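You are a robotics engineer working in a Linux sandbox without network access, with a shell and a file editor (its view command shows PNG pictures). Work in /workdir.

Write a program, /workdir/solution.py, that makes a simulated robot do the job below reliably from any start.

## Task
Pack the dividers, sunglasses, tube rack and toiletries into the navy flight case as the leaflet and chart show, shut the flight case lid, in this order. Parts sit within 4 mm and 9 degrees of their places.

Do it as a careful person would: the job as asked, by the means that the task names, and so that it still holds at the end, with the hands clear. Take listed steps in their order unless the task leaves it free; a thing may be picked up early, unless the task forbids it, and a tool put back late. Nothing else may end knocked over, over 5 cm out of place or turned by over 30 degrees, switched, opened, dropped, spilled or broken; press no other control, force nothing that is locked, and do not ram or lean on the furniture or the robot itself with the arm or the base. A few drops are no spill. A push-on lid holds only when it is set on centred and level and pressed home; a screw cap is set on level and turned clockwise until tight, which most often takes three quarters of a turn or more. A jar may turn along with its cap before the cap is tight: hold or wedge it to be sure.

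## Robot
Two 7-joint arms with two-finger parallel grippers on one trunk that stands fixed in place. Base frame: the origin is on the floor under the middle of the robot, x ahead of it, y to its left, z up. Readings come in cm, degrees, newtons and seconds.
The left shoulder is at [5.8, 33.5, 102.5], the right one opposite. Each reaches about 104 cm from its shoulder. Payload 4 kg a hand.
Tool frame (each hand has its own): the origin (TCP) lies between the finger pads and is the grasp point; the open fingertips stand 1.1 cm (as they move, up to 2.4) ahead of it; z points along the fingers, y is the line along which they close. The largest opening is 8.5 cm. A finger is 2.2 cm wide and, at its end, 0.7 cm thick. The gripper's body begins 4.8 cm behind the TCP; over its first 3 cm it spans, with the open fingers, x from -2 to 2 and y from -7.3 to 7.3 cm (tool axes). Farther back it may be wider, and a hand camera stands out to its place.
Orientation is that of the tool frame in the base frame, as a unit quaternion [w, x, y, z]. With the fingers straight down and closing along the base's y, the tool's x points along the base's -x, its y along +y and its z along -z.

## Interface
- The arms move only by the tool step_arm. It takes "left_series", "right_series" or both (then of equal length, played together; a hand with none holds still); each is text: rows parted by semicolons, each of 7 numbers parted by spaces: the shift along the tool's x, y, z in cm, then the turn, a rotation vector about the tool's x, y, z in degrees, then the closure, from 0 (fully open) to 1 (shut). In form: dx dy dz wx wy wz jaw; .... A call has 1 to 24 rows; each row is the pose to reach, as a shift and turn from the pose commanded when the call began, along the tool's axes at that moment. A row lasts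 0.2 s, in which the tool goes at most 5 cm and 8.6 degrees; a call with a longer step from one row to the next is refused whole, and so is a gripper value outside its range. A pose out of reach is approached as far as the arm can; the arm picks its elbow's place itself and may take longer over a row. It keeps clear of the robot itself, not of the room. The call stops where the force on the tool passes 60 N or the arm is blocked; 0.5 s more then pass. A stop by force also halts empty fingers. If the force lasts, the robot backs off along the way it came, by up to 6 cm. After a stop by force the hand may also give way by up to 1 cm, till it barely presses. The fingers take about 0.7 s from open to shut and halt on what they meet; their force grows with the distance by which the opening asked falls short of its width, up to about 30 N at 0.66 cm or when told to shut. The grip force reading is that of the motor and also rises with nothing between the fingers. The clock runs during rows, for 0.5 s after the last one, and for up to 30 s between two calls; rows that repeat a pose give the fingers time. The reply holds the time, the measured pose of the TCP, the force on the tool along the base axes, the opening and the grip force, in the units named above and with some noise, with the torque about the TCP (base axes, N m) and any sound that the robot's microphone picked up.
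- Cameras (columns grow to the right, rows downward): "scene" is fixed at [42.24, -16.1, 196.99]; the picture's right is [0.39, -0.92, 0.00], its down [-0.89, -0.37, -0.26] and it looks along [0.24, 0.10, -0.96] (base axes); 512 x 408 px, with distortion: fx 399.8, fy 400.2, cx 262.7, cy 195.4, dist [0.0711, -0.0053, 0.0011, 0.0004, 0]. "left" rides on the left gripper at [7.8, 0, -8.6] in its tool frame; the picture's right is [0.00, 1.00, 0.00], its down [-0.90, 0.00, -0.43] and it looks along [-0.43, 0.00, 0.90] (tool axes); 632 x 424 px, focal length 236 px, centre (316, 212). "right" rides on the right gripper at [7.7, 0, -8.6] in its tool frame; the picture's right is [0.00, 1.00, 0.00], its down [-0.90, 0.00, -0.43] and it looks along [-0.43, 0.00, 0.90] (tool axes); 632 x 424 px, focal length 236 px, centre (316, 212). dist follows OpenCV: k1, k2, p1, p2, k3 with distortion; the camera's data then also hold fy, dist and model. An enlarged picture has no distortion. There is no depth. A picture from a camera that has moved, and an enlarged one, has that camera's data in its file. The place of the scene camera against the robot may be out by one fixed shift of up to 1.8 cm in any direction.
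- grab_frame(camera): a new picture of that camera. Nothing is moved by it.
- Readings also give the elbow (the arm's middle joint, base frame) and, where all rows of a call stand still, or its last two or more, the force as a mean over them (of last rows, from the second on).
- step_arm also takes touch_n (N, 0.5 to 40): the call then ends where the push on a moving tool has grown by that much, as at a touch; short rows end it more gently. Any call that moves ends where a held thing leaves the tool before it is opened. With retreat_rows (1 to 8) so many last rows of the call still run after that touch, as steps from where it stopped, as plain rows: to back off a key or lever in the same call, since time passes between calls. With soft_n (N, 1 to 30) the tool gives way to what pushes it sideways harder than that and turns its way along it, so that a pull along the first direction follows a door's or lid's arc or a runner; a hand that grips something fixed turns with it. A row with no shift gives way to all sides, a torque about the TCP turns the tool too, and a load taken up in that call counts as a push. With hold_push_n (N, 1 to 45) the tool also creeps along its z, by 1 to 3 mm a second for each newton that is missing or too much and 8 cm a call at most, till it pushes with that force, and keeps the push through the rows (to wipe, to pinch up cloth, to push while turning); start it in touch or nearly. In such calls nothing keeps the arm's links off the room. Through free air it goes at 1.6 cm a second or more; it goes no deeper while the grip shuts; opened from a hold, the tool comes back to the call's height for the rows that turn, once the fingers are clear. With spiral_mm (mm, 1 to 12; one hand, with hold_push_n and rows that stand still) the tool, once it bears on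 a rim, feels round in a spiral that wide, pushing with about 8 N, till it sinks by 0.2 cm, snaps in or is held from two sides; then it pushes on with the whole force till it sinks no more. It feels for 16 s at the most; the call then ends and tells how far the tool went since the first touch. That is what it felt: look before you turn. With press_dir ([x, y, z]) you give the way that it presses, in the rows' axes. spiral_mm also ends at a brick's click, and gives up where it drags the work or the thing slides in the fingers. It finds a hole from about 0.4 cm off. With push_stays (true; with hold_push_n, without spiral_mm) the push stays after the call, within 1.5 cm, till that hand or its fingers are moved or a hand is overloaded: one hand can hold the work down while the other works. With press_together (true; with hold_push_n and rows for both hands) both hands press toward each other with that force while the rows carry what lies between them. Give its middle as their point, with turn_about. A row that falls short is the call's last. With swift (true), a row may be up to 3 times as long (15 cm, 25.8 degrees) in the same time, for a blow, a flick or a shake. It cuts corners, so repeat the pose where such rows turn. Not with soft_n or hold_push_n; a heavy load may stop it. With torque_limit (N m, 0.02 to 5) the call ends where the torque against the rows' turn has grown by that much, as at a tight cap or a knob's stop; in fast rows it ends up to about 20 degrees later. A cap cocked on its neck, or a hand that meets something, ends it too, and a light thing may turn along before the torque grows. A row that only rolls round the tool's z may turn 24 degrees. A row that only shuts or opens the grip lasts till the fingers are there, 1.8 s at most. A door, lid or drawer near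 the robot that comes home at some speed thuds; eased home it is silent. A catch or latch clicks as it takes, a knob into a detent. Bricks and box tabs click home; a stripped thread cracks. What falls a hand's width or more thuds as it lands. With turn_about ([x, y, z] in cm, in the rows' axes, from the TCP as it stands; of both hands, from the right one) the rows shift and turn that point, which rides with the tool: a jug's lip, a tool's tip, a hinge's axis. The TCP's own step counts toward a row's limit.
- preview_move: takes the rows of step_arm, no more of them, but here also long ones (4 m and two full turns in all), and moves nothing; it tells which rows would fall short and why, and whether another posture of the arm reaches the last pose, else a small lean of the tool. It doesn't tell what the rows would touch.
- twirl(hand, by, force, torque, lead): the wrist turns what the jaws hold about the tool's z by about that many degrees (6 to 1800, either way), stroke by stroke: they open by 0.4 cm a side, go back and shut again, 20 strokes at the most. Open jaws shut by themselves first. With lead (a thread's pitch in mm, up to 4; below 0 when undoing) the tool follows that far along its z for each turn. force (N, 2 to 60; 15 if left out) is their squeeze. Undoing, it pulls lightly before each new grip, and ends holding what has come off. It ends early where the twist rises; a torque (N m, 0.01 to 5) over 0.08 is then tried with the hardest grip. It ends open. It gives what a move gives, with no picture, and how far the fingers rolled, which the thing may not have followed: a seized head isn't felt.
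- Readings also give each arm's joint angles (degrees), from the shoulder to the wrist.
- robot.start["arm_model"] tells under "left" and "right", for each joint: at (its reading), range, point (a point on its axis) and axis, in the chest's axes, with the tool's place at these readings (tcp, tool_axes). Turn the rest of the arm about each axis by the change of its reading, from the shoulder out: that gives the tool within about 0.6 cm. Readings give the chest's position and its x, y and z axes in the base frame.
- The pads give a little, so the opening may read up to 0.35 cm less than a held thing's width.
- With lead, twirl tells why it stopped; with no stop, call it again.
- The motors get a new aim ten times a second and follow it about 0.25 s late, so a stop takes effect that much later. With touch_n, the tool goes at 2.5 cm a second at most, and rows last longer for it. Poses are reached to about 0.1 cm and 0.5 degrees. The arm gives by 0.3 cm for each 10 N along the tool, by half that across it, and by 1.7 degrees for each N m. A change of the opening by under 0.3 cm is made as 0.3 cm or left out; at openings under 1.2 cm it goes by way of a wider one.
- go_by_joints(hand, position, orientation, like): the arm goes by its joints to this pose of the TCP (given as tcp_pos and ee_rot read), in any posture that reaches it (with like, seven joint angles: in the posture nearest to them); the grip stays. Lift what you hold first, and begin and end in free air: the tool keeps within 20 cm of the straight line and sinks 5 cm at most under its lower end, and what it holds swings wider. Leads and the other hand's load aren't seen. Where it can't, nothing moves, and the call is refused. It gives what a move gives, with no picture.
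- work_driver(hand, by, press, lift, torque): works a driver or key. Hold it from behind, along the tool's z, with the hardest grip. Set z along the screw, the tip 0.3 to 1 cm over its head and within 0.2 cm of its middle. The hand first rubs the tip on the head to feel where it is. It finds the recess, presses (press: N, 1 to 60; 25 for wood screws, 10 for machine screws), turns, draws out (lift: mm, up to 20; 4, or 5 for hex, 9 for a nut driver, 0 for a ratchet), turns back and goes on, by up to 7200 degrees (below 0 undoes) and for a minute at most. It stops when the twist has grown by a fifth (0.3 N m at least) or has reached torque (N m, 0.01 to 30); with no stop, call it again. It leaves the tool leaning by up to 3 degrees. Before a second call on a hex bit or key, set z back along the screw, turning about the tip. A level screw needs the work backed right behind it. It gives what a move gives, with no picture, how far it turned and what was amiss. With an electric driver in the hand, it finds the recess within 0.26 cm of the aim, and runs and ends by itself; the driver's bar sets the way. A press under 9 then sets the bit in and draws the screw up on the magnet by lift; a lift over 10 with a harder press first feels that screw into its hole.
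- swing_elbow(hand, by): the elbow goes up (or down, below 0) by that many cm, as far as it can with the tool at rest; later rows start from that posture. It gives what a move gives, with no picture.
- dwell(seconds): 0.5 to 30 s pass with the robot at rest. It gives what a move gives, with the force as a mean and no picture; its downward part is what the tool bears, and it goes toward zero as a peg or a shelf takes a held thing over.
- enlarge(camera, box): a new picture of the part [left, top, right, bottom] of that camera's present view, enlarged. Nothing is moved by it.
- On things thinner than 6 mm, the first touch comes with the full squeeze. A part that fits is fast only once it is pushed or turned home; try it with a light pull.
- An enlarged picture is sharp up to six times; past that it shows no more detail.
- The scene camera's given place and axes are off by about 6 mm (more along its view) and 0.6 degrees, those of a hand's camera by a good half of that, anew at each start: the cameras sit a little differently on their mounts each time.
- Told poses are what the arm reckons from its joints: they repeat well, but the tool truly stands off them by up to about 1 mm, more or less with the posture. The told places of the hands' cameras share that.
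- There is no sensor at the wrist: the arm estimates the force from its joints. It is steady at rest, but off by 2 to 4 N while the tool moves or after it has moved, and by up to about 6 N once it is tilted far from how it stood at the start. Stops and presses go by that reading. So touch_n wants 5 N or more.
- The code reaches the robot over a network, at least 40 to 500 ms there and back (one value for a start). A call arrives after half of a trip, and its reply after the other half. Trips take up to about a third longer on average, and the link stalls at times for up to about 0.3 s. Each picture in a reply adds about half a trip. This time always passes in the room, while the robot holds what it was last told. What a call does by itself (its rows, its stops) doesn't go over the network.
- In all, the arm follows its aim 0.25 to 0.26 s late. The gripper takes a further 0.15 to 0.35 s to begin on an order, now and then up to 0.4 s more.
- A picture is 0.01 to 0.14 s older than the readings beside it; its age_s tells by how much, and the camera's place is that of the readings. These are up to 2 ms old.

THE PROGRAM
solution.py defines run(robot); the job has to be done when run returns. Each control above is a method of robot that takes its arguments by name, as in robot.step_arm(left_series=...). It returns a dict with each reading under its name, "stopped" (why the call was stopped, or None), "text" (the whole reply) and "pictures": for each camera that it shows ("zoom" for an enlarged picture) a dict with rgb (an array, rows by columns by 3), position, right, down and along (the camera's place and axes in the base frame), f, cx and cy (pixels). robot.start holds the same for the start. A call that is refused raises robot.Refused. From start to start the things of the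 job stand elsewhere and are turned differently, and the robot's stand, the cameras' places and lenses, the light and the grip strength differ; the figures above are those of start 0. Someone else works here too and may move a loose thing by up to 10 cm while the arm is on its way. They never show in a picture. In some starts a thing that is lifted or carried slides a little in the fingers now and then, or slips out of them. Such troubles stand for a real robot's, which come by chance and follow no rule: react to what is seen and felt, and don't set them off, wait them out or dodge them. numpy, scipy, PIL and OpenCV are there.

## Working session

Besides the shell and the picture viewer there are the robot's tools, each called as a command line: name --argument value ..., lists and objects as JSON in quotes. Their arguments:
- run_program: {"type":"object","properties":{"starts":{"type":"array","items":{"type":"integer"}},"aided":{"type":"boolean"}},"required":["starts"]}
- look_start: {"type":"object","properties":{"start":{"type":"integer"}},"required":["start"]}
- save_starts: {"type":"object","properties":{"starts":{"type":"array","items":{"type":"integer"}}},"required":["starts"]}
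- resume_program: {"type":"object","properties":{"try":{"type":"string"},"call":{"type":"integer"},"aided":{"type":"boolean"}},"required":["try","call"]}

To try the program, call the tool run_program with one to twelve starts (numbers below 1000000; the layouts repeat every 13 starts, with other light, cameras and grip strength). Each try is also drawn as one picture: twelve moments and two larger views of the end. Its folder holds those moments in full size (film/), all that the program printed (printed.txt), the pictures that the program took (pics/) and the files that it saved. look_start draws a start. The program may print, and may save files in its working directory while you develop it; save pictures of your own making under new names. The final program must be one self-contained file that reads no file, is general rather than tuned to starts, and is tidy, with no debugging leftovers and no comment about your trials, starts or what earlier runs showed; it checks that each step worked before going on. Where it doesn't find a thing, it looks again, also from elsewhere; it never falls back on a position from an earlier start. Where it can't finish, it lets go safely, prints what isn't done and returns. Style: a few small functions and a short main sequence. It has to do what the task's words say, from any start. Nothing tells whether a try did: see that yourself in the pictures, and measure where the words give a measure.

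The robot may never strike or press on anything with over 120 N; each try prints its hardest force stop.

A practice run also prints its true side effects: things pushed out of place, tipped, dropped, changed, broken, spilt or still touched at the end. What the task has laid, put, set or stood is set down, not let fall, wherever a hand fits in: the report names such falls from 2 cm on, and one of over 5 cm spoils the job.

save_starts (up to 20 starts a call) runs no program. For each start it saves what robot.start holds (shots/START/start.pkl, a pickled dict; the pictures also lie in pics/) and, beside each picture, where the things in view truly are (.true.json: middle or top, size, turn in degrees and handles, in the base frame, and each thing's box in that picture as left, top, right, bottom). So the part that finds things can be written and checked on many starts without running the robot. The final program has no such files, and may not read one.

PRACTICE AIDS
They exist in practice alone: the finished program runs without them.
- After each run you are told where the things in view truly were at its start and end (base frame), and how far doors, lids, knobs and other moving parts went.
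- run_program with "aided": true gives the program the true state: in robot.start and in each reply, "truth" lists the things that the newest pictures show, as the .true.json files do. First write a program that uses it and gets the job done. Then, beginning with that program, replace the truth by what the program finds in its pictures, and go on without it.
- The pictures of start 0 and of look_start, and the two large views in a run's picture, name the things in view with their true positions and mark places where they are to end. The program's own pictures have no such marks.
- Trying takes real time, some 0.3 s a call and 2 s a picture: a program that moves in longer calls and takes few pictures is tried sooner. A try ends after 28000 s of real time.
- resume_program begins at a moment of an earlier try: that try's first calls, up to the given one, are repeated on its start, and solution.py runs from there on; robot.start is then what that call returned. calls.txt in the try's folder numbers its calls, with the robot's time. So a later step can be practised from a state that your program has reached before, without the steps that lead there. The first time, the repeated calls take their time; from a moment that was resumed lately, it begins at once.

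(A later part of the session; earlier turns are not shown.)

View /workdir/v/sc0.png

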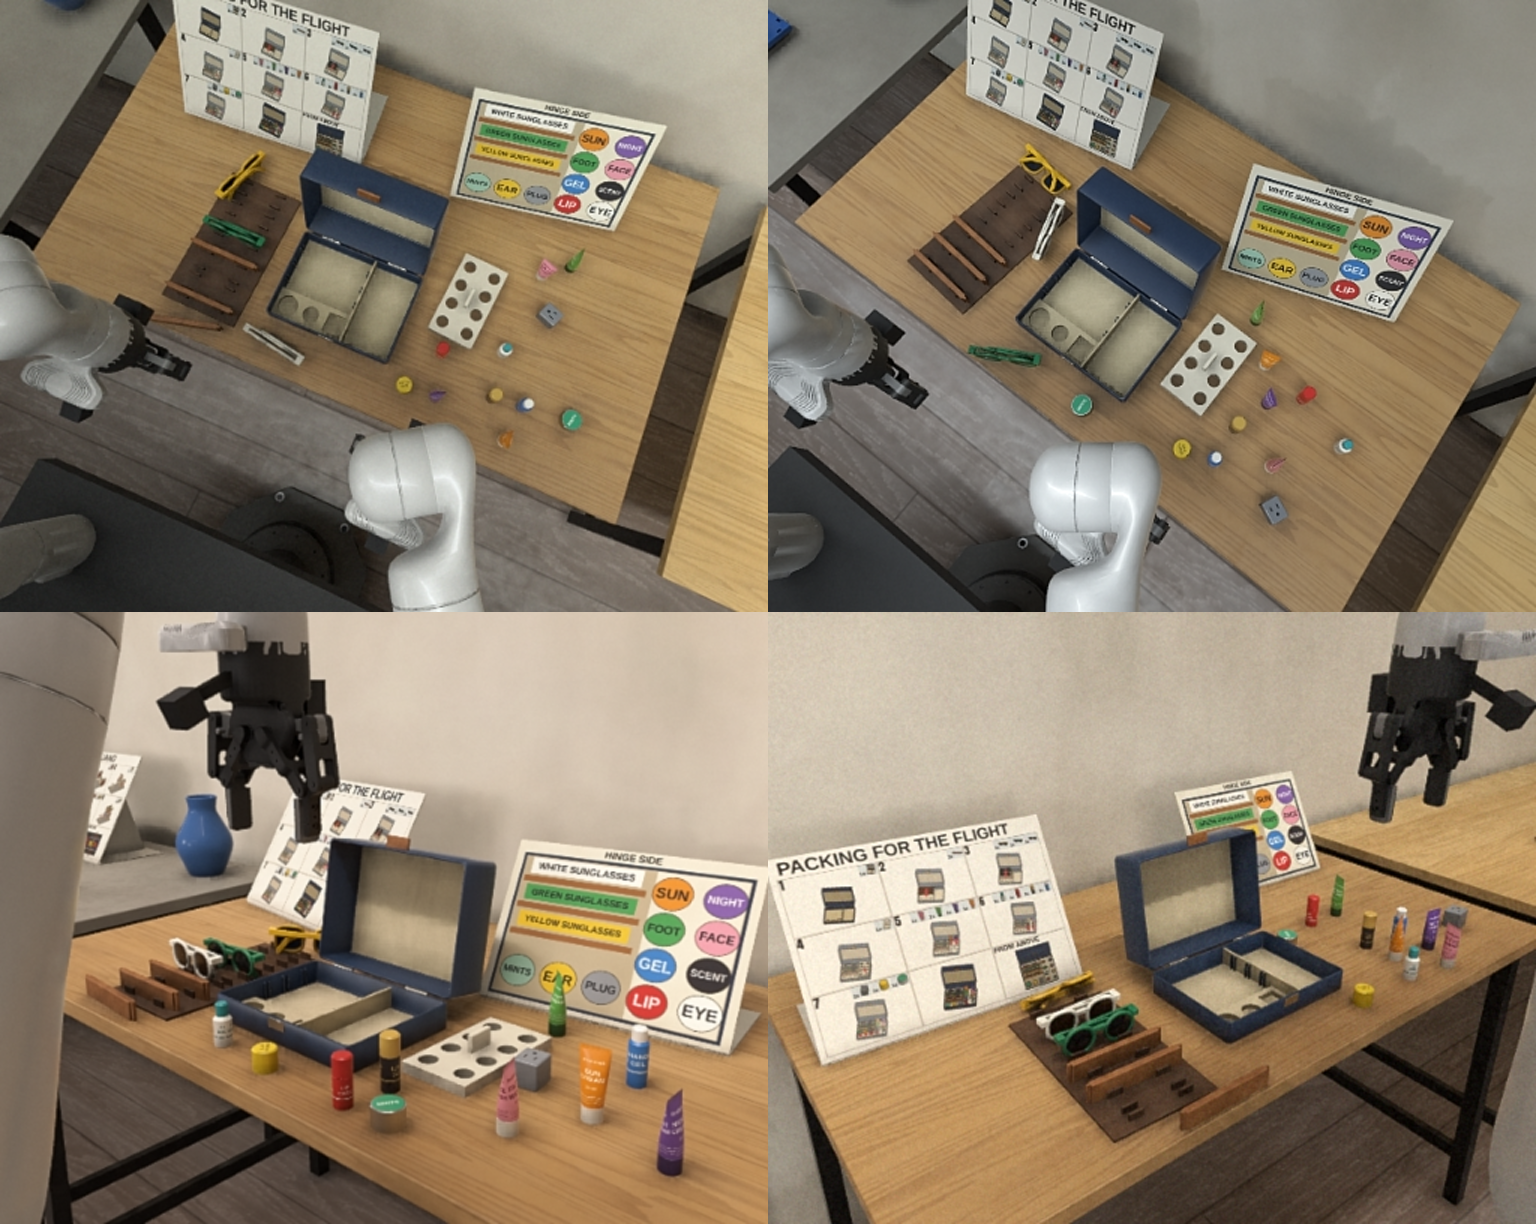

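View /workdir/v/sc4.png

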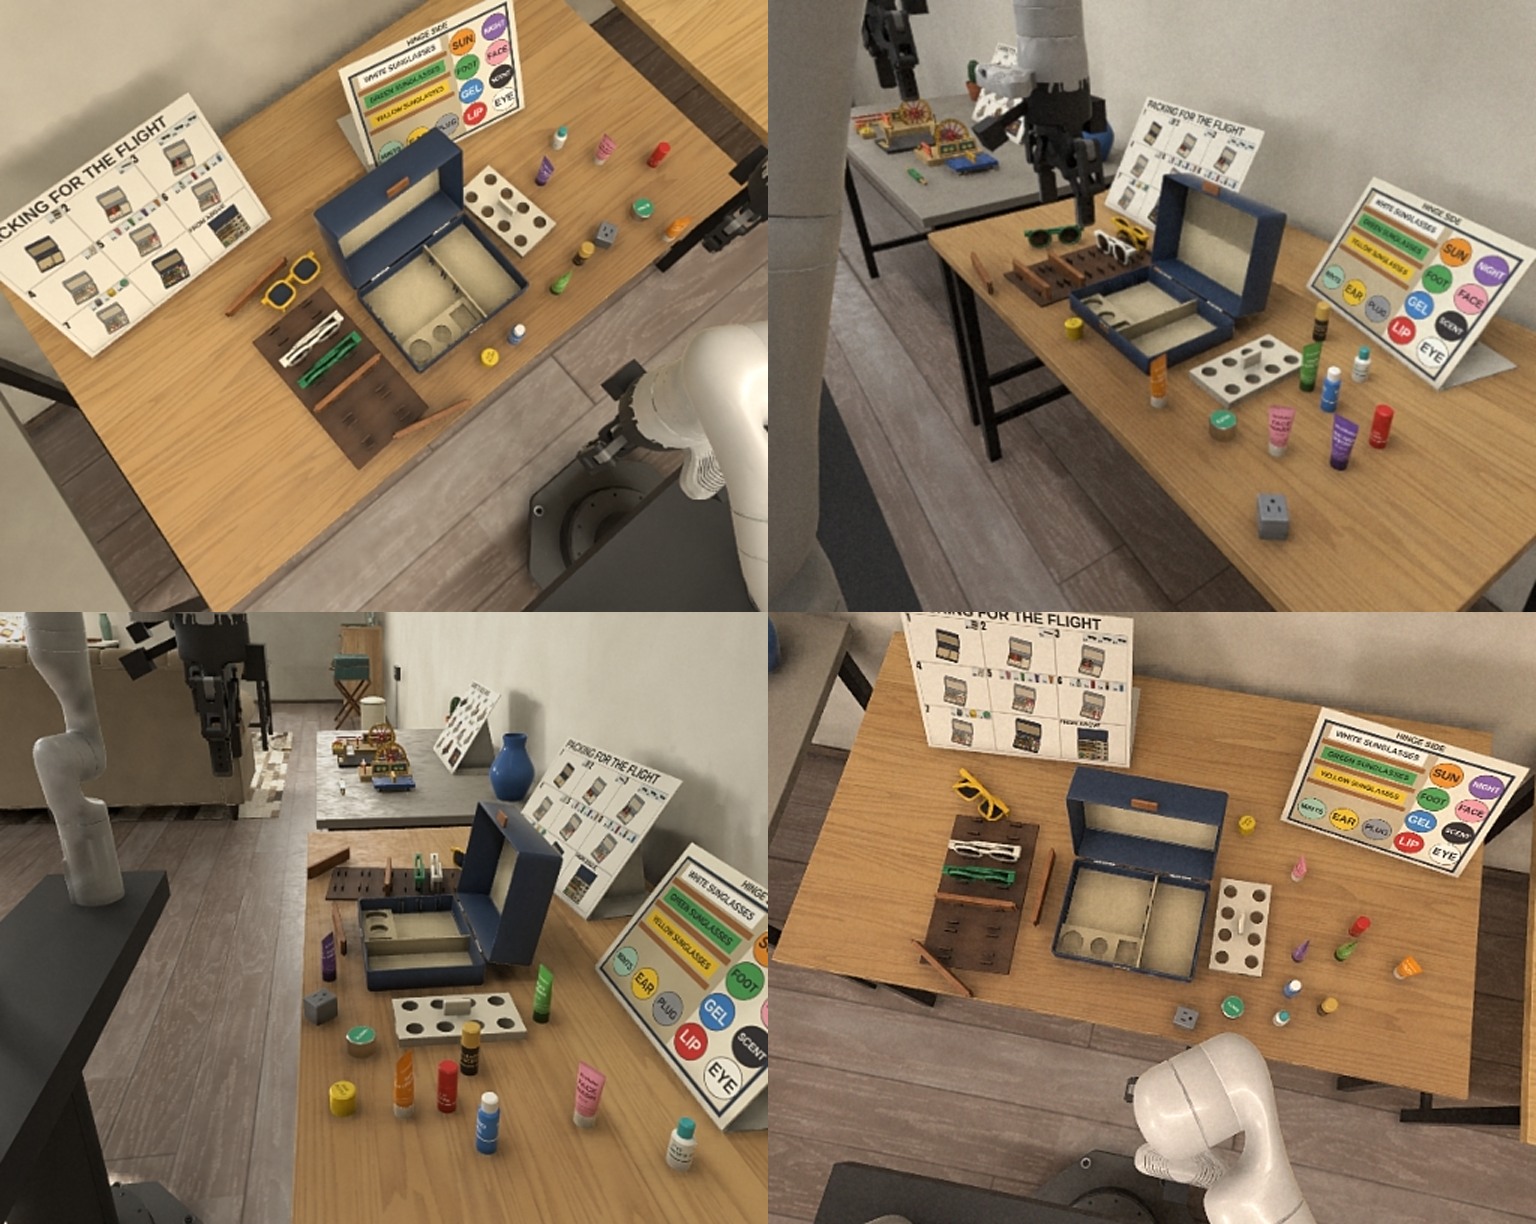

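View /workdir/v/sc8.png

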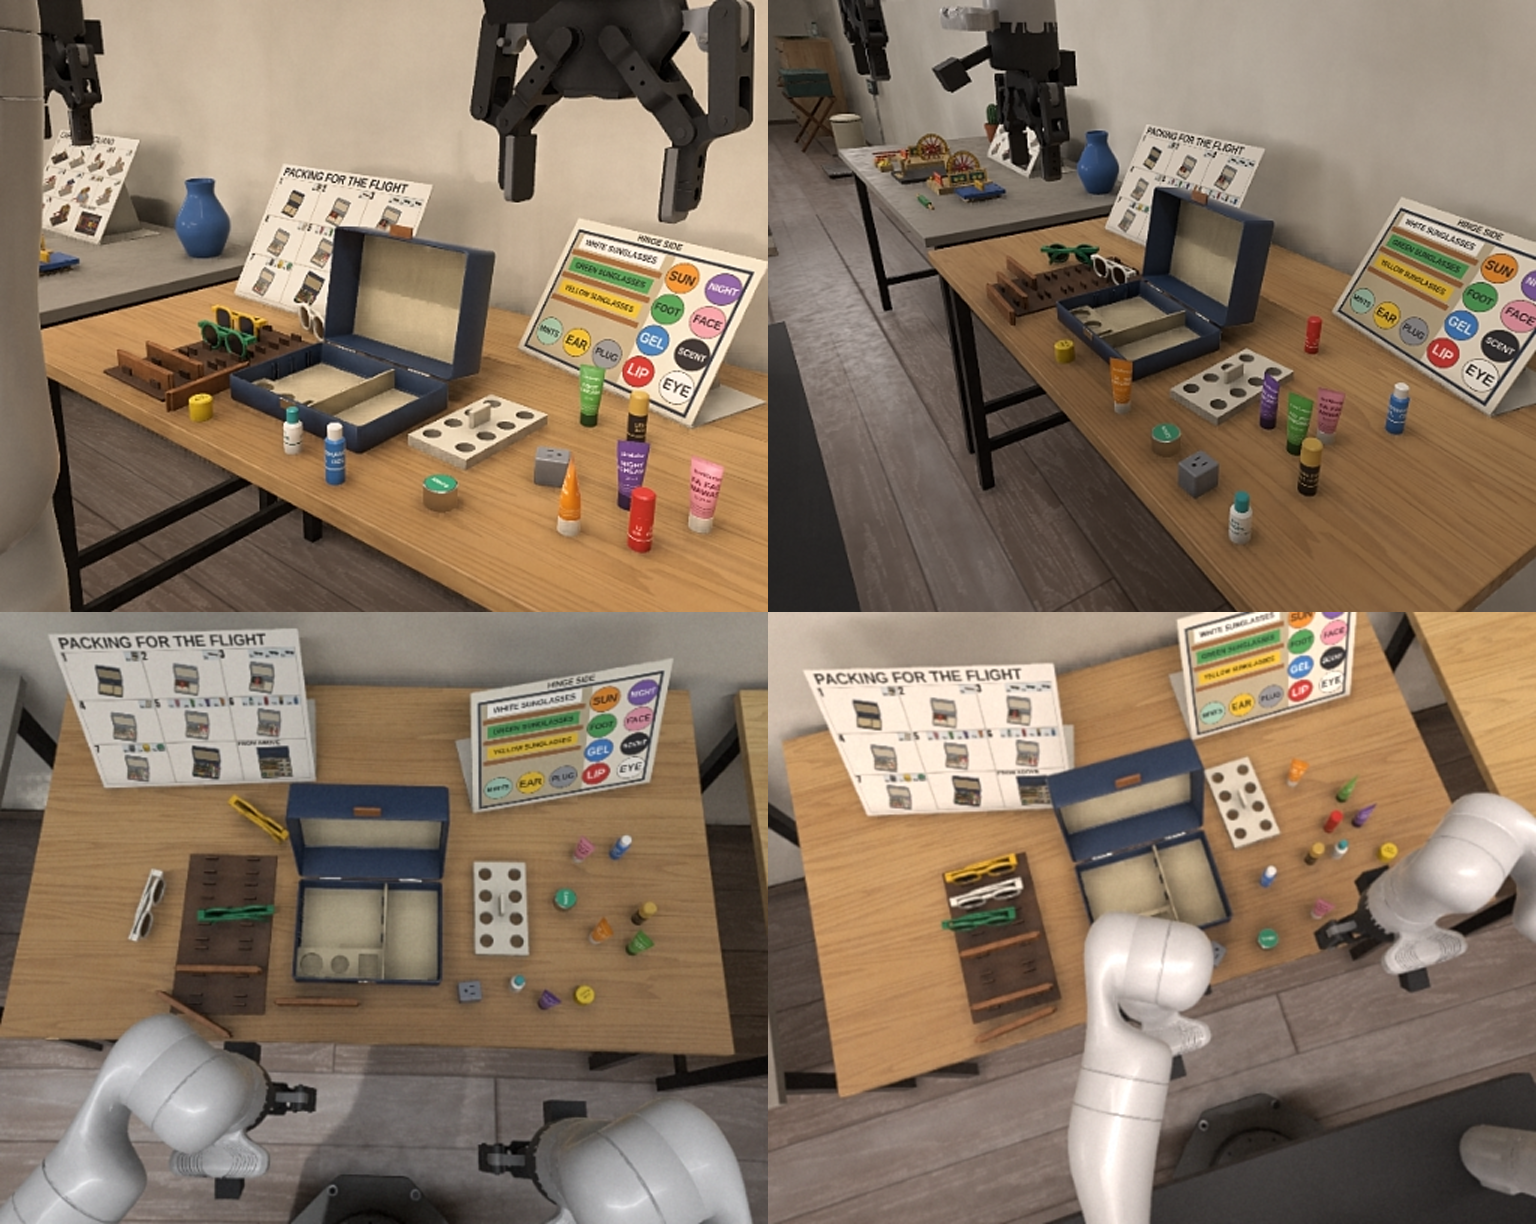

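```bash
cd /workdir; python3 -c "
import json,pickle
for i in range(13):
    T={}
    for c in ['scene','left','right']:
        for t in json.load(open(f'shots/{i}/pics/000_{c}.true.json'))['things']:
            T[(t['name'],tuple(t['centre']))]=t
    d=pickle.load(open(f'shots/{i}/start.pkl','rb'))
    print('==',i,d['left_tcp_pos'],d['right_tcp_pos'],d['chest position'],d['pictures']['scene']['position'],d['pictures']['left']['f'],d['pictures']['right']['f'],d['pictures']['left']['rgb'].shape)
    for k,t in sorted(T.items()):
        print('  ',t['name'],t['centre'],t['size'],t['yaw'],t['tilt'],t['foot_top_z'],{a:b for a,b in t.items() if a not in ('name','centre','size','yaw','tilt','foot_top_z','box')})
" | head -150
```

```text
== 0 [41.81, 19.08, 115.46] [42.1, -18.49, 113.19] [-0.03, 0.0, 102.48] [ 42.24 -16.1  196.99] 236.1 236.1 (424, 632, 3)
   cream tube rack [77.6, -18.7, 76.0] [9.8, 18.2, 4.0] -95.0 0 [74.0, 78.0] {}
   eye drop bottle [70.4, -29.2, 77.0] [2.4, 2.4, 6.0] -74.0 0 [74.0, 80.0] {}
   face wash tube [89.1, -31.1, 78.1] [3.3, 2.4, 8.1] 69.0 0 [74.0, 82.1] {}
   folded green sunglasses [71.6, 31.9, 77.1] [13.8, 2.1, 5.0] -92.0 1 [74.6, 79.6] {}
   folded white sunglasses [53.3, 14.0, 76.5] [13.8, 2.1, 5.0] -99.0 1 [74.0, 79.0] {}
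   folded yellow sunglasses [83.5, 36.2, 76.9] [13.8, 2.1, 5.0] 163.0 7 [73.7, 80.1] {}
   foot cream tube [93.1, -36.1, 78.4] [3.3, 2.4, 8.7] -179.0 0 [74.0, 82.7] {}
   hand gel bottle [61.6, -36.4, 77.7] [2.4, 2.4, 7.4] 165.0 0 [74.0, 81.4] {}
   lip balm stick [65.3, -17.6, 77.2] [2.4, 2.4, 6.4] -99.0 0 [74.0, 80.4] {}
   mint tin [62.7, -45.8, 75.3] [4.0, 4.0, 2.6] -16.0 0 [74.0, 76.6] {}
   night cream tube [56.6, -19.8, 78.1] [3.3, 2.4, 8.1] 118.0 0 [74.0, 82.1] {}
   perfume roller [60.9, -30.3, 77.6] [2.4, 2.4, 7.2] 24.0 0 [74.0, 81.2] {}
   sun cream tube [54.0, -35.3, 78.4] [3.3, 2.4, 8.7] 4.0 0 [74.0, 82.7] {}
   tan divider [50.3, 33.3, 75.5] [15.6, 1.1, 3.0] 104.0 0 [74.0, 77.0] {}
   tan divider [56.1, 32.4, 76.1] [15.6, 1.1, 3.0] -92.0 0 [74.6, 77.6] {}
   tan divider [66.5, 32.1, 76.1] [15.6, 1.1, 3.0] -92.0 0 [74.6, 77.6] {}
== 1 [39.45, 23.6, 112.22] [44.88, -10.12, 111.11] [-0.0, -0.01, 102.47] [ 45.24 -13.79 196.99] 236.1 236.1 (424, 632, 3)
   cream tube rack [74.7, -7.0, 76.0] [9.8, 18.2, 4.0] -92.0 0 [74.0, 78.0] {}
   eye drop bottle [76.5, -35.8, 77.0] [2.4, 2.4, 6.0] -83.0 0 [74.0, 80.0] {}
   face wash tube [65.8, -27.4, 78.1] [3.3, 2.4, 8.1] 156.0 0 [74.0, 82.1] {}
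   folded green sunglasses [52.2, 25.2, 76.5] [13.8, 2.1, 5.0] -63.0 1 [74.0, 79.0] {}
   folded white sunglasses [77.2, 35.7, 76.9] [13.8, 2.1, 5.0] 16.0 8 [73.7, 80.1] {}
   folded yellow sunglasses [88.2, 46.5, 75.0] [13.8, 2.1, 5.0] 81.0 90 [74.0, 76.1] {}
   foot cream tube [87.8, -9.4, 78.4] [3.3, 2.4, 8.7] 21.0 0 [74.0, 82.7] {}
   hand gel bottle [60.3, -18.2, 77.7] [2.4, 2.4, 7.4] 128.0 0 [74.0, 81.4] {}
   lip balm stick [80.1, -25.3, 77.2] [2.4, 2.4, 6.4] -101.0 0 [74.0, 80.4] {}
   mint tin [53.5, 7.6, 75.3] [4.0, 4.0, 2.6] 1.0 0 [74.0, 76.6] {}
   night cream tube [75.2, -20.4, 78.1] [3.3, 2.4, 8.1] -128.0 0 [74.0, 82.1] {}
   perfume roller [67.7, -18.1, 77.6] [2.4, 2.4, 7.2] -15.0 0 [74.0, 81.2] {}
   sun cream tube [81.4, -15.9, 78.4] [3.3, 2.4, 8.7] 100.0 0 [74.0, 82.7] {}
   tan divider [56.9, 46.7, 76.1] [15.6, 1.1, 3.0] -96.0 0 [74.6, 77.6] {}
   tan divider [62.0, 46.1, 76.1] [15.6, 1.1, 3.0] -96.0 0 [74.6, 77.6] {}
   tan divider [67.2, 45.6, 76.1] [15.6, 1.1, 3.0] -96.0 0 [74.6, 77.6] {}
== 2 [32.44, 19.03, 120.93] [45.07, -9.09, 109.01] [-0.0, 0.0, 102.5] [ -0.17 -66.72 122.81] 236.1 236.1 (424, 632, 3)
   cream tube rack [78.0, -7.2, 76.0] [9.8, 18.2, 4.0] -90.0 0 [74.0, 78.0] {}
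   eye drop bottle [59.0, 20.6, 77.0] [2.4, 2.4, 6.0] 159.0 0 [74.0, 80.0] {}
   face wash tube [66.1, -20.1, 78.1] [3.3, 2.4, 8.1] 16.0 0 [74.0, 82.1] {}
   folded green sunglasses [76.1, 41.4, 77.1] [13.8, 2.1, 5.0] -90.0 1 [74.6, 79.6] {}
   folded white sunglasses [71.6, 45.4, 77.1] [13.8, 2.1, 5.0] -95.0 0 [74.6, 79.6] {}
   folded yellow sunglasses [90.1, 38.9, 76.9] [13.8, 2.1, 5.0] 132.0 7 [73.7, 80.1] {}
   foot cream tube [91.3, -10.3, 78.4] [3.3, 2.4, 8.7] 43.0 0 [74.0, 82.7] {}
   hand gel bottle [85.3, -25.0, 77.7] [2.4, 2.4, 7.4] 52.0 0 [74.0, 81.4] {}
   lip balm stick [58.2, -3.0, 77.2] [2.4, 2.4, 6.4] -30.0 0 [74.0, 80.4] {}
   mint tin [58.7, -9.6, 75.3] [4.0, 4.0, 2.6] -33.0 0 [74.0, 76.6] {}
   night cream tube [71.3, -35.6, 78.1] [3.3, 2.4, 8.1] 1.0 0 [74.0, 82.1] {}
   perfume roller [64.6, -4.4, 77.6] [2.4, 2.4, 7.2] -162.0 0 [74.0, 81.2] {}
   sun cream tube [74.6, -25.3, 78.4] [3.3, 2.4, 8.7] -78.0 0 [74.0, 82.7] {}
   tan divider [55.8, 44.1, 75.5] [15.6, 1.1, 3.0] -94.0 0 [74.0, 77.0] {}
   tan divider [60.5, 41.4, 76.1] [15.6, 1.1, 3.0] -90.0 0 [74.6, 77.6] {}
   tan divider [65.7, 41.4, 76.1] [15.6, 1.1, 3.0] -90.0 0 [74.6, 77.6] {}
== 3 [35.25, 13.12, 117.04] [33.45, -17.22, 118.09] [-0.0, 0.01, 102.5] [ -2.14  75.54 136.7 ] 236.1 236.1 (424, 632, 3)
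   earplug pot [53.7, -12.5, 75.5] [3.2, 3.2, 3.0] 60.0 0 [74.0, 77.0] {}
   eye drop bottle [53.9, -26.2, 77.0] [2.4, 2.4, 6.0] 72.0 0 [74.0, 80.0] {}
   face wash tube [52.2, -35.2, 78.1] [3.3, 2.4, 8.1] -19.0 0 [74.0, 82.1] {}
   folded green sunglasses [70.2, 29.3, 77.1] [13.8, 2.1, 5.0] -92.0 1 [74.6, 79.6] {}
   folded white sunglasses [75.4, 29.1, 77.1] [13.8, 2.1, 5.0] -92.0 1 [74.6, 79.6] {}
   folded yellow sunglasses [85.2, 26.4, 75.7] [13.8, 2.1, 5.0] -86.0 120 [73.4, 77.9] {}
   foot cream tube [78.6, -36.8, 78.4] [3.3, 2.4, 8.7] -23.0 0 [74.0, 82.7] {}
   hand gel bottle [63.1, -35.9, 77.7] [2.4, 2.4, 7.4] -175.0 0 [74.0, 81.4] {}
   lip balm stick [78.6, -28.9, 77.2] [2.4, 2.4, 6.4] -60.0 0 [74.0, 80.4] {}
   mint tin [75.3, -17.9, 75.3] [4.0, 4.0, 2.6] -32.0 0 [74.0, 76.6] {}
   night cream tube [58.4, -38.8, 78.1] [3.3, 2.4, 8.1] 80.0 0 [74.0, 82.1] {}
   perfume roller [65.7, -29.8, 77.6] [2.4, 2.4, 7.2] 74.0 0 [74.0, 81.2] {}
   sun cream tube [59.6, -30.0, 78.4] [3.3, 2.4, 8.7] 112.0 0 [74.0, 82.7] {}
   tan divider [49.1, 22.8, 75.5] [15.6, 1.1, 3.0] -90.0 0 [74.0, 77.0] {}
   tan divider [59.8, 29.7, 76.1] [15.6, 1.1, 3.0] -92.0 0 [74.6, 77.6] {}
   tan divider [65.0, 29.5, 76.1] [15.6, 1.1, 3.0] -92.0 0 [74.6, 77.6] {}
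== 4 [33.79, 16.52, 121.63] [42.97, -16.3, 115.08] [0.01, 0.01, 102.49] [ 42.49  44.07 200.73] 236.1 236.1 (424, 632, 3)
   cream tube rack [73.6, -11.0, 76.0] [9.8, 18.2, 4.0] -84.0 0 [74.0, 78.0] {}
   eye drop bottle [78.4, -29.6, 77.0] [2.4, 2.4, 6.0] 123.0 0 [74.0, 80.0] {}
   face wash tube [70.5, -33.9, 78.1] [3.3, 2.4, 8.1] 1.0 0 [74.0, 82.1] {}
   folded green sunglasses [70.4, 34.9, 77.1] [13.8, 2.1, 5.0] -87.0 1 [74.6, 79.6] {}
   folded white sunglasses [75.6, 35.2, 77.1] [13.8, 2.1, 5.0] -87.0 1 [74.6, 79.6] {}
   folded yellow sunglasses [87.4, 31.0, 75.0] [13.8, 2.1, 5.0] -80.0 90 [74.0, 76.1] {}
   foot cream tube [55.2, -8.0, 78.4] [3.3, 2.4, 8.7] -91.0 0 [74.0, 82.7] {}
   hand gel bottle [52.9, 4.9, 77.7] [2.4, 2.4, 7.4] -69.0 0 [74.0, 81.4] {}
   lip balm stick [63.2, -42.0, 77.2] [2.4, 2.4, 6.4] -1.0 0 [74.0, 80.4] {}
   mint tin [56.8, -32.0, 75.3] [4.0, 4.0, 2.6] -101.0 0 [74.0, 76.6] {}
   night cream tube [74.2, -21.4, 78.1] [3.3, 2.4, 8.1] -9.0 0 [74.0, 82.1] {}
   perfume roller [56.8, -15.6, 77.6] [2.4, 2.4, 7.2] 90.0 0 [74.0, 81.2] {}
   sun cream tube [49.8, -32.7, 78.4] [3.3, 2.4, 8.7] 61.0 0 [74.0, 82.7] {}
   tan divider [50.9, 26.8, 75.9] [15.6, 1.1, 3.0] -103.0 8 [74.0, 77.7] {}
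   tan divider [65.2, 34.7, 76.1] [15.6, 1.1, 3.0] -87.0 0 [74.6, 77.6] {}
   tan divider [91.0, 37.1, 75.5] [15.6, 1.1, 3.0] 99.0 0 [74.0, 77.0] {}
== 5 [34.76, 14.3, 119.52] [44.49, -11.66, 109.0] [0.02, 0.01, 102.5] [ 13.22 -74.11 137.85] 236.1 236.1 (424, 632, 3)
   cream tube rack [73.0, -17.2, 76.0] [9.8, 18.2, 4.0] -90.0 0 [74.0, 78.0] {}
   eye drop bottle [86.3, -28.9, 77.0] [2.4, 2.4, 6.0] 6.0 0 [74.0, 80.0] {}
   face wash tube [63.6, -32.6, 78.1] [3.3, 2.4, 8.1] -46.0 0 [74.0, 82.1] {}
   folded green sunglasses [70.0, 45.9, 76.5] [13.8, 2.1, 5.0] -22.0 1 [74.0, 79.0] {}
   folded white sunglasses [77.3, 31.2, 77.1] [13.8, 2.1, 5.0] -88.0 1 [74.6, 79.6] {}
   folded yellow sunglasses [84.0, 35.3, 77.1] [13.8, 2.1, 5.0] 89.0 0 [74.6, 79.6] {}
   foot cream tube [77.5, -25.5, 78.4] [3.3, 2.4, 8.7] -14.0 0 [74.0, 82.7] {}
   hand gel bottle [76.5, -30.8, 77.7] [2.4, 2.4, 7.4] -149.0 0 [74.0, 81.4] {}
   lip balm stick [76.2, -39.9, 77.2] [2.4, 2.4, 6.4] -82.0 0 [74.0, 80.4] {}
   mint tin [59.8, -25.2, 75.3] [4.0, 4.0, 2.6] -179.0 0 [74.0, 76.6] {}
   night cream tube [68.5, -39.3, 78.1] [3.3, 2.4, 8.1] 100.0 0 [74.0, 82.1] {}
   perfume roller [90.0, -17.2, 77.6] [2.4, 2.4, 7.2] -55.0 0 [74.0, 81.2] {}
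   sun cream tube [56.2, -14.4, 78.4] [3.3, 2.4, 8.7] 12.0 0 [74.0, 82.7] {}
   tan divider [49.8, 40.2, 75.5] [15.6, 1.1, 3.0] -99.0 0 [74.0, 77.0] {}
   tan divider [56.6, 30.6, 76.1] [15.6, 1.1, 3.0] -88.0 0 [74.6, 77.6] {}
   tan divider [64.2, 29.9, 76.1] [15.6, 1.1, 3.0] -90.0 0 [74.6, 77.6] {}
== 6 [35.71, 11.79, 115.56] [42.28, -18.01, 114.09] [-0.01, 0.02, 102.47] [ 54.27 -94.63 132.31] 236.1 236.1 (424, 632, 3)
   cream tube rack [71.0, -17.7, 76.0] [9.8, 18.2, 4.0] -90.0 0 [74.0, 78.0] {}
   eye drop bottle [90.3, -45.2, 77.0] [2.4, 2.4, 6.0] 61.0 0 [74.0, 80.0] {}
   face wash tube [82.4, -38.5, 78.1] [3.3, 2.4, 8.1] -58.0 0 [74.0, 82.1] {}
   folded green sunglasses [72.6, 31.8, 77.1] [13.8, 2.1, 5.0] -98.0 1 [74.6, 79.6] {}
   folded white sunglasses [76.2, 31.8, 77.1] [13.8, 2.1, 5.0] -98.0 1 [74.6, 79.6] {}
   folded yellow sunglasses [85.5, 35.9, 76.9] [13.8, 2.1, 5.0] -59.0 4 [73.9, 79.8] {}
   foot cream tube [83.7, -18.1, 78.4] [3.3, 2.4, 8.7] -77.0 0 [74.0, 82.7] {}
   hand gel bottle [69.8, -41.2, 77.7] [2.4, 2.4, 7.4] -85.0 0 [74.0, 81.4] {}
   lip balm stick [66.5, -34.6, 77.2] [2.4, 2.4, 6.4] -36.0 0 [74.0, 80.4] {}
   mint tin [56.7, -22.5, 75.3] [4.0, 4.0, 2.6] -131.0 0 [74.0, 76.6] {}
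   night cream tube [52.5, -3.7, 78.1] [3.3, 2.4, 8.1] 58.0 0 [74.0, 82.1] {}
   perfume roller [70.6, -28.3, 77.6] [2.4, 2.4, 7.2] 115.0 0 [74.0, 81.2] {}
   sun cream tube [61.1, -34.9, 78.4] [3.3, 2.4, 8.7] 51.0 0 [74.0, 82.7] {}
   tan divider [53.2, 43.7, 75.5] [15.6, 1.1, 3.0] 51.0 0 [74.0, 77.0] {}
   tan divider [54.5, 11.0, 75.5] [15.6, 1.1, 3.0] -85.0 0 [74.0, 77.0] {}
   tan divider [65.9, 33.2, 76.1] [15.6, 1.1, 3.0] -98.0 0 [74.6, 77.6] {}
== 7 [30.56, 57.84, 116.26] [36.18, -10.39, 116.98] [-0.02, 0.02, 102.47] [ 34.08  -6.2  202.57] 236.1 236.1 (424, 632, 3)
   cream tube rack [71.1, -15.6, 76.0] [9.8, 18.2, 4.0] -87.0 0 [74.0, 78.0] {}
   eye drop bottle [55.1, -25.5, 77.0] [2.4, 2.4, 6.0] -110.0 0 [74.0, 80.0] {}
   face wash tube [83.8, -24.8, 78.1] [3.3, 2.4, 8.1] 16.0 0 [74.0, 82.1] {}
   folded green sunglasses [70.9, 35.4, 77.1] [13.8, 2.1, 5.0] -87.0 1 [74.6, 79.6] {}
   folded white sunglasses [76.1, 35.7, 77.1] [13.8, 2.1, 5.0] -87.0 1 [74.6, 79.6] {}
   folded yellow sunglasses [87.7, 40.7, 75.4] [13.8, 2.1, 5.0] 59.0 93 [74.0, 76.8] {}
   foot cream tube [69.5, -35.1, 78.4] [3.3, 2.4, 8.7] 133.0 0 [74.0, 82.7] {}
   hand gel bottle [60.6, -26.6, 77.7] [2.4, 2.4, 7.4] -23.0 0 [74.0, 81.4] {}
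   lip balm stick [74.8, -37.2, 77.2] [2.4, 2.4, 6.4] 18.0 0 [74.0, 80.4] {}
   mint tin [55.4, -16.6, 75.3] [4.0, 4.0, 2.6] 61.0 0 [74.0, 76.6] {}
   night cream tube [67.7, -27.2, 78.1] [3.3, 2.4, 8.1] 162.0 0 [74.0, 82.1] {}
   perfume roller [58.6, -33.1, 77.6] [2.4, 2.4, 7.2] 83.0 0 [74.0, 81.2] {}
   sun cream tube [68.4, -46.4, 78.4] [3.3, 2.4, 8.7] -135.0 0 [74.0, 82.7] {}
   tan divider [52.0, 37.7, 76.0] [15.6, 1.1, 3.0] 59.0 7 [74.0, 78.1] {}
   tan divider [65.8, 35.1, 76.1] [15.6, 1.1, 3.0] -87.0 0 [74.6, 77.6] {}
   tan divider [71.3, 23.4, 75.5] [15.6, 1.1, 3.0] -180.0 0 [74.0, 77.0] {}
== 8 [36.02, 10.87, 114.97] [30.82, -57.65, 116.86] [0.01, -0.02, 102.48] [ -9.29 -78.91 124.89] 236.1 236.1 (424, 632, 3)
   cream tube rack [73.9, -21.3, 76.0] [9.8, 18.2, 4.0] -92.0 0 [74.0, 78.0] {}
   eye drop bottle [53.9, -5.9, 77.0] [2.4, 2.4, 6.0] -117.0 0 [74.0, 80.0] {}
   face wash tube [71.7, -52.1, 78.1] [3.3, 2.4, 8.1] 85.0 0 [74.0, 82.1] {}
   folded green sunglasses [69.4, 28.0, 77.1] [13.8, 2.1, 5.0] -91.0 1 [74.6, 79.6] {}
   folded white sunglasses [87.0, 24.6, 76.5] [13.8, 2.1, 5.0] -111.0 1 [74.0, 79.0] {}
   folded yellow sunglasses [76.4, 33.5, 77.1] [13.8, 2.1, 5.0] -92.0 0 [74.5, 79.6] {}
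   foot cream tube [86.7, -30.8, 78.4] [3.3, 2.4, 8.7] -78.0 0 [74.0, 82.7] {}
   hand gel bottle [52.1, -15.5, 77.7] [2.4, 2.4, 7.4] -25.0 0 [74.0, 81.4] {}
   lip balm stick [64.0, -48.8, 77.2] [2.4, 2.4, 6.4] 114.0 0 [74.0, 80.4] {}
   mint tin [56.6, -28.1, 75.3] [4.0, 4.0, 2.6] -98.0 0 [74.0, 76.6] {}
   night cream tube [70.5, -44.4, 78.1] [3.3, 2.4, 8.1] -61.0 0 [74.0, 82.1] {}
   perfume roller [85.5, -38.3, 77.6] [2.4, 2.4, 7.2] 157.0 0 [74.0, 81.2] {}
   sun cream tube [61.5, -41.9, 78.4] [3.3, 2.4, 8.7] -147.0 0 [74.0, 82.7] {}Exception ignored on flushing sys.stdout:
BrokenPipeError: [Errno 32] Broken pipe
```

look_start --start 10

```text
time: 0.0
left_tcp_pos: [36.13, 10.52, 115.07]
left_ee_rot: [0.0, 0.0, 1.0, 0.0]
left_wrist_force: [0.0, 0.0, 0.0]
left_moment: [0.0, 0.0, 0.0]
left_width: 8.53
left_gripper_force: 0.0
left_joint angles: [28.6, 8.9, -9.8, 77.8, 1.5, 93.5, 141.9]
left_elbow: [11.89, 30.4, 144.11]
right_tcp_pos: [30.84, -21.54, 121.67]
right_ee_rot: [0.0, 0.0, 1.0, 0.0]
right_wrist_force: [0.0, 0.0, 0.0]
right_moment: [0.0, 0.0, 0.0]
right_width: 8.53
right_gripper_force: 0.1
right_joint angles: [63.0, -6.1, 33.0, 79.9, 3.4, 105.2, 150.8]
right_elbow: [4.7, -36.99, 144.39]
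chest position: [0.01, 0.01, 102.48]
chest axes: [[1.0, 0.0, 0.0], [0.0, 1.0, 0.0], [0.0, 0.0, 1.0]]
pictures: runs/002_start10/pics/000_scene.png, runs/002_start10/pics/000_right.png, runs/002_start10/pics/000_left.png
```

View /workdir/runs/002_start10/pics/000_scene.png

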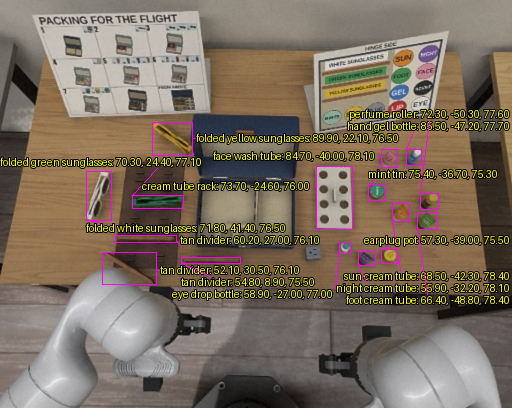

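```bash
cd /workdir; python3 -c "
import json,pickle
for i in range(8,13):
    T={}
    for c in ['scene','left','right']:
        for t in json.load(open(f'shots/{i}/pics/000_{c}.true.json'))['things']:
            T[(t['name'],tuple(t['centre']))]=t
    d=pickle.load(open(f'shots/{i}/start.pkl','rb'))
    print('==',i,d['left_tcp_pos'],d['right_tcp_pos'],d['chest position'],d['pictures']['scene']['position'])
    for k,t in sorted(T.items()):
        print('  ',t['name'],t['centre'],t['yaw'],t['tilt'],t['foot_top_z'])
"
```

```text
== 8 [36.02, 10.87, 114.97] [30.82, -57.65, 116.86] [0.01, -0.02, 102.48] [ -9.29 -78.91 124.89]
   cream tube rack [73.9, -21.3, 76.0] -92.0 0 [74.0, 78.0]
   eye drop bottle [53.9, -5.9, 77.0] -117.0 0 [74.0, 80.0]
   face wash tube [71.7, -52.1, 78.1] 85.0 0 [74.0, 82.1]
   folded green sunglasses [69.4, 28.0, 77.1] -91.0 1 [74.6, 79.6]
   folded white sunglasses [87.0, 24.6, 76.5] -111.0 1 [74.0, 79.0]
   folded yellow sunglasses [76.4, 33.5, 77.1] -92.0 0 [74.5, 79.6]
   foot cream tube [86.7, -30.8, 78.4] -78.0 0 [74.0, 82.7]
   hand gel bottle [52.1, -15.5, 77.7] -25.0 0 [74.0, 81.4]
   lip balm stick [64.0, -48.8, 77.2] 114.0 0 [74.0, 80.4]
   mint tin [56.6, -28.1, 75.3] -98.0 0 [74.0, 76.6]
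   night cream tube [70.5, -44.4, 78.1] -61.0 0 [74.0, 82.1]
   perfume roller [85.5, -38.3, 77.6] 157.0 0 [74.0, 81.2]
   sun cream tube [61.5, -41.9, 78.4] -147.0 0 [74.0, 82.7]
   tan divider [53.9, 28.3, 76.1] -91.0 0 [74.6, 77.6]
   tan divider [57.6, 16.9, 75.5] 3.0 0 [74.0, 77.0]
   tan divider [59.1, 28.2, 76.1] -91.0 0 [74.6, 77.6]
== 9 [34.06, 15.92, 120.37] [44.52, -11.53, 111.83] [0.0, -0.01, 102.48] [ 17.51 -79.43 129.08]
   cream tube rack [71.5, -18.5, 76.0] 99.0 0 [74.0, 78.0]
   eye drop bottle [52.8, -41.6, 77.0] -69.0 0 [74.0, 80.0]
   face wash tube [73.9, -35.3, 78.1] 122.0 0 [74.0, 82.1]
   folded green sunglasses [73.1, 41.6, 76.8] 133.0 4 [73.9, 79.8]
   folded white sunglasses [76.2, 27.2, 77.1] -83.0 0 [74.6, 79.6]
   folded yellow sunglasses [88.7, 25.8, 76.5] -95.0 1 [74.0, 79.0]
   foot cream tube [68.8, -34.6, 78.4] 107.0 0 [74.0, 82.7]
   hand gel bottle [83.6, -39.2, 77.7] -4.0 0 [74.0, 81.4]
   lip balm stick [90.3, -17.4, 77.2] 0.0 0 [74.0, 80.4]
   mint tin [54.5, -24.5, 75.3] -105.0 0 [74.0, 76.6]
   night cream tube [69.5, -28.6, 78.1] 82.0 0 [74.0, 82.1]
   perfume roller [64.6, -40.7, 77.6] -2.0 0 [74.0, 81.2]
   sun cream tube [54.0, -13.7, 78.4] 126.0 0 [74.0, 82.7]
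   tan divider [51.1, 28.4, 75.5] -93.0 0 [74.0, 77.0]
   tan divider [55.0, 32.0, 76.1] -90.0 0 [74.6, 77.6]
   tan divider [60.1, 39.6, 76.1] 90.0 0 [74.6, 77.6]
== 10 [36.13, 10.52, 115.07] [30.84, -21.54, 121.67] [0.01, 0.01, 102.48] [ 33.    -6.66 200.88]
   cream tube rack [73.7, -24.6, 76.0] -90.0 0 [74.0, 78.0]
   earplug pot [57.3, -39.0, 75.5] 125.0 0 [74.0, 77.0]
   eye drop bottle [58.9, -27.0, 77.0] -164.0 0 [74.0, 80.0]
   face wash tube [84.7, -40.0, 78.1] -136.0 0 [74.0, 82.1]
   folded green sunglasses [70.3, 24.4, 77.1] 95.0 1 [74.6, 79.6]
   folded white sunglasses [71.8, 41.4, 76.5] -12.0 1 [74.0, 79.0]
   folded yellow sunglasses [89.9, 22.1, 76.5] 55.0 1 [74.0, 79.0]
   foot cream tube [66.4, -48.8, 78.4] -140.0 0 [74.0, 82.7]
   hand gel bottle [85.5, -47.2, 77.7] -166.0 0 [74.0, 81.4]
   mint tin [75.4, -36.7, 75.3] -5.0 0 [74.0, 76.6]
   night cream tube [55.9, -32.2, 78.1] 52.0 0 [74.0, 82.1]
   perfume roller [72.3, -50.3, 77.6] 46.0 0 [74.0, 81.2]
   sun cream tube [68.5, -42.3, 78.4] 26.0 0 [74.0, 82.7]
   tan divider [52.1, 30.5, 76.1] 61.0 8 [74.0, 78.2]
   tan divider [54.8, 8.9, 75.5] 90.0 0 [74.0, 77.0]
   tan divider [60.2, 27.0, 76.1] -90.0 0 [74.6, 77.6]
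== 11 [42.7, 17.11, 113.86] [44.16, -12.82, 112.08] [-0.0, 0.0, 102.48] [ 33.76  18.   198.4 ]
   cream tube rack [82.1, -13.3, 76.0] 92.0 0 [74.0, 78.0]
   eye drop bottle [66.0, -28.4, 77.0] 104.0 0 [74.0, 80.0]
   face wash tube [55.4, -20.3, 78.1] -133.0 0 [74.0, 82.1]
   folded green sunglasses [72.1, 43.3, 77.1] -97.0 1 [74.6, 79.6]
   folded white sunglasses [76.8, 40.8, 77.1] -91.0 1 [74.6, 79.6]
   folded yellow sunglasses [82.0, 40.7, 77.1] -91.0 1 [74.6, 79.6]
   foot cream tube [77.3, -33.8, 78.4] -63.0 0 [74.0, 82.7]
   hand gel bottle [64.4, -12.7, 77.7] 171.0 0 [74.0, 81.4]
   lip balm stick [71.7, -28.9, 77.2] 137.0 0 [74.0, 80.4]
   mint tin [52.9, -8.8, 75.3] 78.0 0 [74.0, 76.6]
   night cream tube [71.1, -34.9, 78.1] -83.0 0 [74.0, 82.1]
   perfume roller [66.3, -22.9, 77.6] 28.0 0 [74.0, 81.2]
   sun cream tube [83.9, -25.3, 78.4] 52.0 0 [74.0, 82.7]
   tan divider [51.0, 41.6, 75.5] 96.0 0 [74.0, 77.0]
   tan divider [56.0, 41.0, 76.1] -91.0 0 [74.6, 77.6]
   tan divider [66.4, 40.9, 76.1] -91.0 0 [74.6, 77.6]
== 12 [35.74, 11.77, 116.47] [39.38, -23.75, 111.07] [-0.0, -0.01, 102.47] [  3.72 -85.67 122.73]
   cream tube rack [72.8, -28.6, 76.0] -88.0 0 [74.0, 78.0]
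   eye drop bottle [63.8, -45.0, 77.0] 175.0 0 [74.0, 80.0]
   face wash tube [92.2, -18.3, 78.1] -57.0 0 [74.0, 82.1]
   folded green sunglasses [73.2, 18.8, 77.1] -77.0 0 [74.6, 79.6]
   folded white sunglasses [75.7, 24.3, 77.1] -79.0 1 [74.6, 79.6]
   folded yellow sunglasses [87.6, 27.6, 75.4] 61.0 93 [74.0, 76.8]
   foot cream tube [76.8, -52.3, 78.4] -153.0 0 [74.0, 82.7]
   hand gel bottle [50.5, -37.7, 77.7] -3.0 0 [74.0, 81.4]
   lip balm stick [64.9, -38.8, 77.2] 40.0 0 [74.0, 80.4]
   mint tin [77.1, -42.4, 75.3] -55.0 0 [74.0, 76.6]
   night cream tube [53.1, -27.4, 78.1] 179.0 0 [74.0, 82.1]
   perfume roller [58.6, -28.8, 77.6] -167.0 0 [74.0, 81.2]
   sun cream tube [62.9, -51.0, 78.4] 60.0 0 [74.0, 82.7]
   tan divider [55.3, 20.3, 76.1] -79.0 0 [74.6, 77.6]
   tan divider [60.4, 21.3, 76.1] -79.0 0 [74.6, 77.6]
   tan divider [66.2, 18.7, 76.1] 101.0 0 [74.6, 77.6]
```

```bash
cd /workdir; mkdir -p dev; cat > dev/base.py <<'EOF'
import os, pickle, sys, time
import numpy as np, cv2
from scipy.spatial.transform import Rotation as Rot

def rot_of(q): return Rot.from_quat([q[1],q[2],q[3],q[0]]).as_matrix()
def quat_of(R):
    q=Rot.from_matrix(R).as_quat(); return [q[3],q[0],q[1],q[2]]
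DOWN=np.diag([-1.,1,-1])
def Rz(a): return Rot.from_euler('z',a,degrees=True).as_matrix()
def Ry(a): return Rot.from_euler('y',a,degrees=True).as_matrix()
def Rx(a): return Rot.from_euler('x',a,degrees=True).as_matrix()
class Arm:
    def __init__(s,robot,side):
        s.robot=robot; s.side=side; s.last=robot.start
        s.p=np.array(robot.start[side+'_tcp_pos']); s.R=rot_of(robot.start[side+'_ee_rot']); s.jaw=1-min(robot.start[side+'_width'],8.5)/8.5
    def go(s,p=None,R=None,jaw=None,step=4.5,**kw):
        p=s.p if p is None else np.array(p,float); R=s.R if R is None else R
        if jaw is not None: s.jaw=jaw
        while True:
            d=s.R.T@(p-s.p); w=Rot.from_matrix(s.R.T@R).as_rotvec(degrees=True)
            n=int(max(1,np.ceil(np.linalg.norm(d)/step),np.ceil(np.linalg.norm(w)/8)))
            m=min(n,24)
            rows=';'.join(' '.join('%.4f'%v for v in [*(d*k/n),*(w*k/n),s.jaw]) for k in range(1,m+1))
            r=s.robot.step_arm(**{s.side+'_series':rows},**kw); s.last=r
            s.p=s.p+s.R@d*m/n; s.R=s.R@Rot.from_rotvec(w*m/n,degrees=True).as_matrix()
            if r['stopped']:
                print('STOP',r['stopped']); s.p=np.array(r[s.side+'_tcp_pos']); s.R=rot_of(r[s.side+'_ee_rot']); return r
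            if m==n: return r
def save(name,pic):
    cv2.imwrite(name+'.png',pic['rgb'][...,::-1]); pickle.dump(pic,open(name+'.pkl','wb'))
EOF
cat dev/base.py > solution.py; cat >> solution.py <<'EOF'
def run(robot):
    print(os.getcwd(), os.listdir('.'), os.path.exists('/workdir/dev/base.py'), sys.version)
    print([m for m in dir(robot) if not m.startswith('__')])
    L=Arm(robot,'left'); R=Arm(robot,'right')
    t=time.time()
    r=L.go([72,30,108],Ry(-30)@DOWN); print(r['text'],r.keys(),r['pictures'].keys(),time.time()-t)
    t=time.time();r=robot.grab_frame(camera='left'); print(r['text'],r.keys(),time.time()-t); save('leaf',r['pictures']['left'])
    t=time.time();r=robot.enlarge(camera='left',box=[158,106,474,318]); print(r['text'],{k:(v if k!='rgb' else v.shape) for k,v in r['pictures']['zoom'].items()},time.time()-t); save('leafz',r['pictures']['zoom'])
    for i,b in enumerate([[35,10,125,70],[120,10,210,70],[35,55,125,120],[120,55,215,120]]):
        r=robot.enlarge(camera='scene',box=b); save('sz%d'%i,r['pictures']['zoom']); print(r['text'],r['pictures']['zoom']['rgb'].shape)
    r=R.go([66,-5,105],DOWN); print(r['text'])
    r=robot.grab_frame(camera='right'); save('case',r['pictures']['right'])
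    r=robot.enlarge(camera='right',box=[158,50,474,262]); save('casez',r['pictures']['zoom'])
    print(robot.start.get('truth'))
EOF
```

```text
(no output)
```

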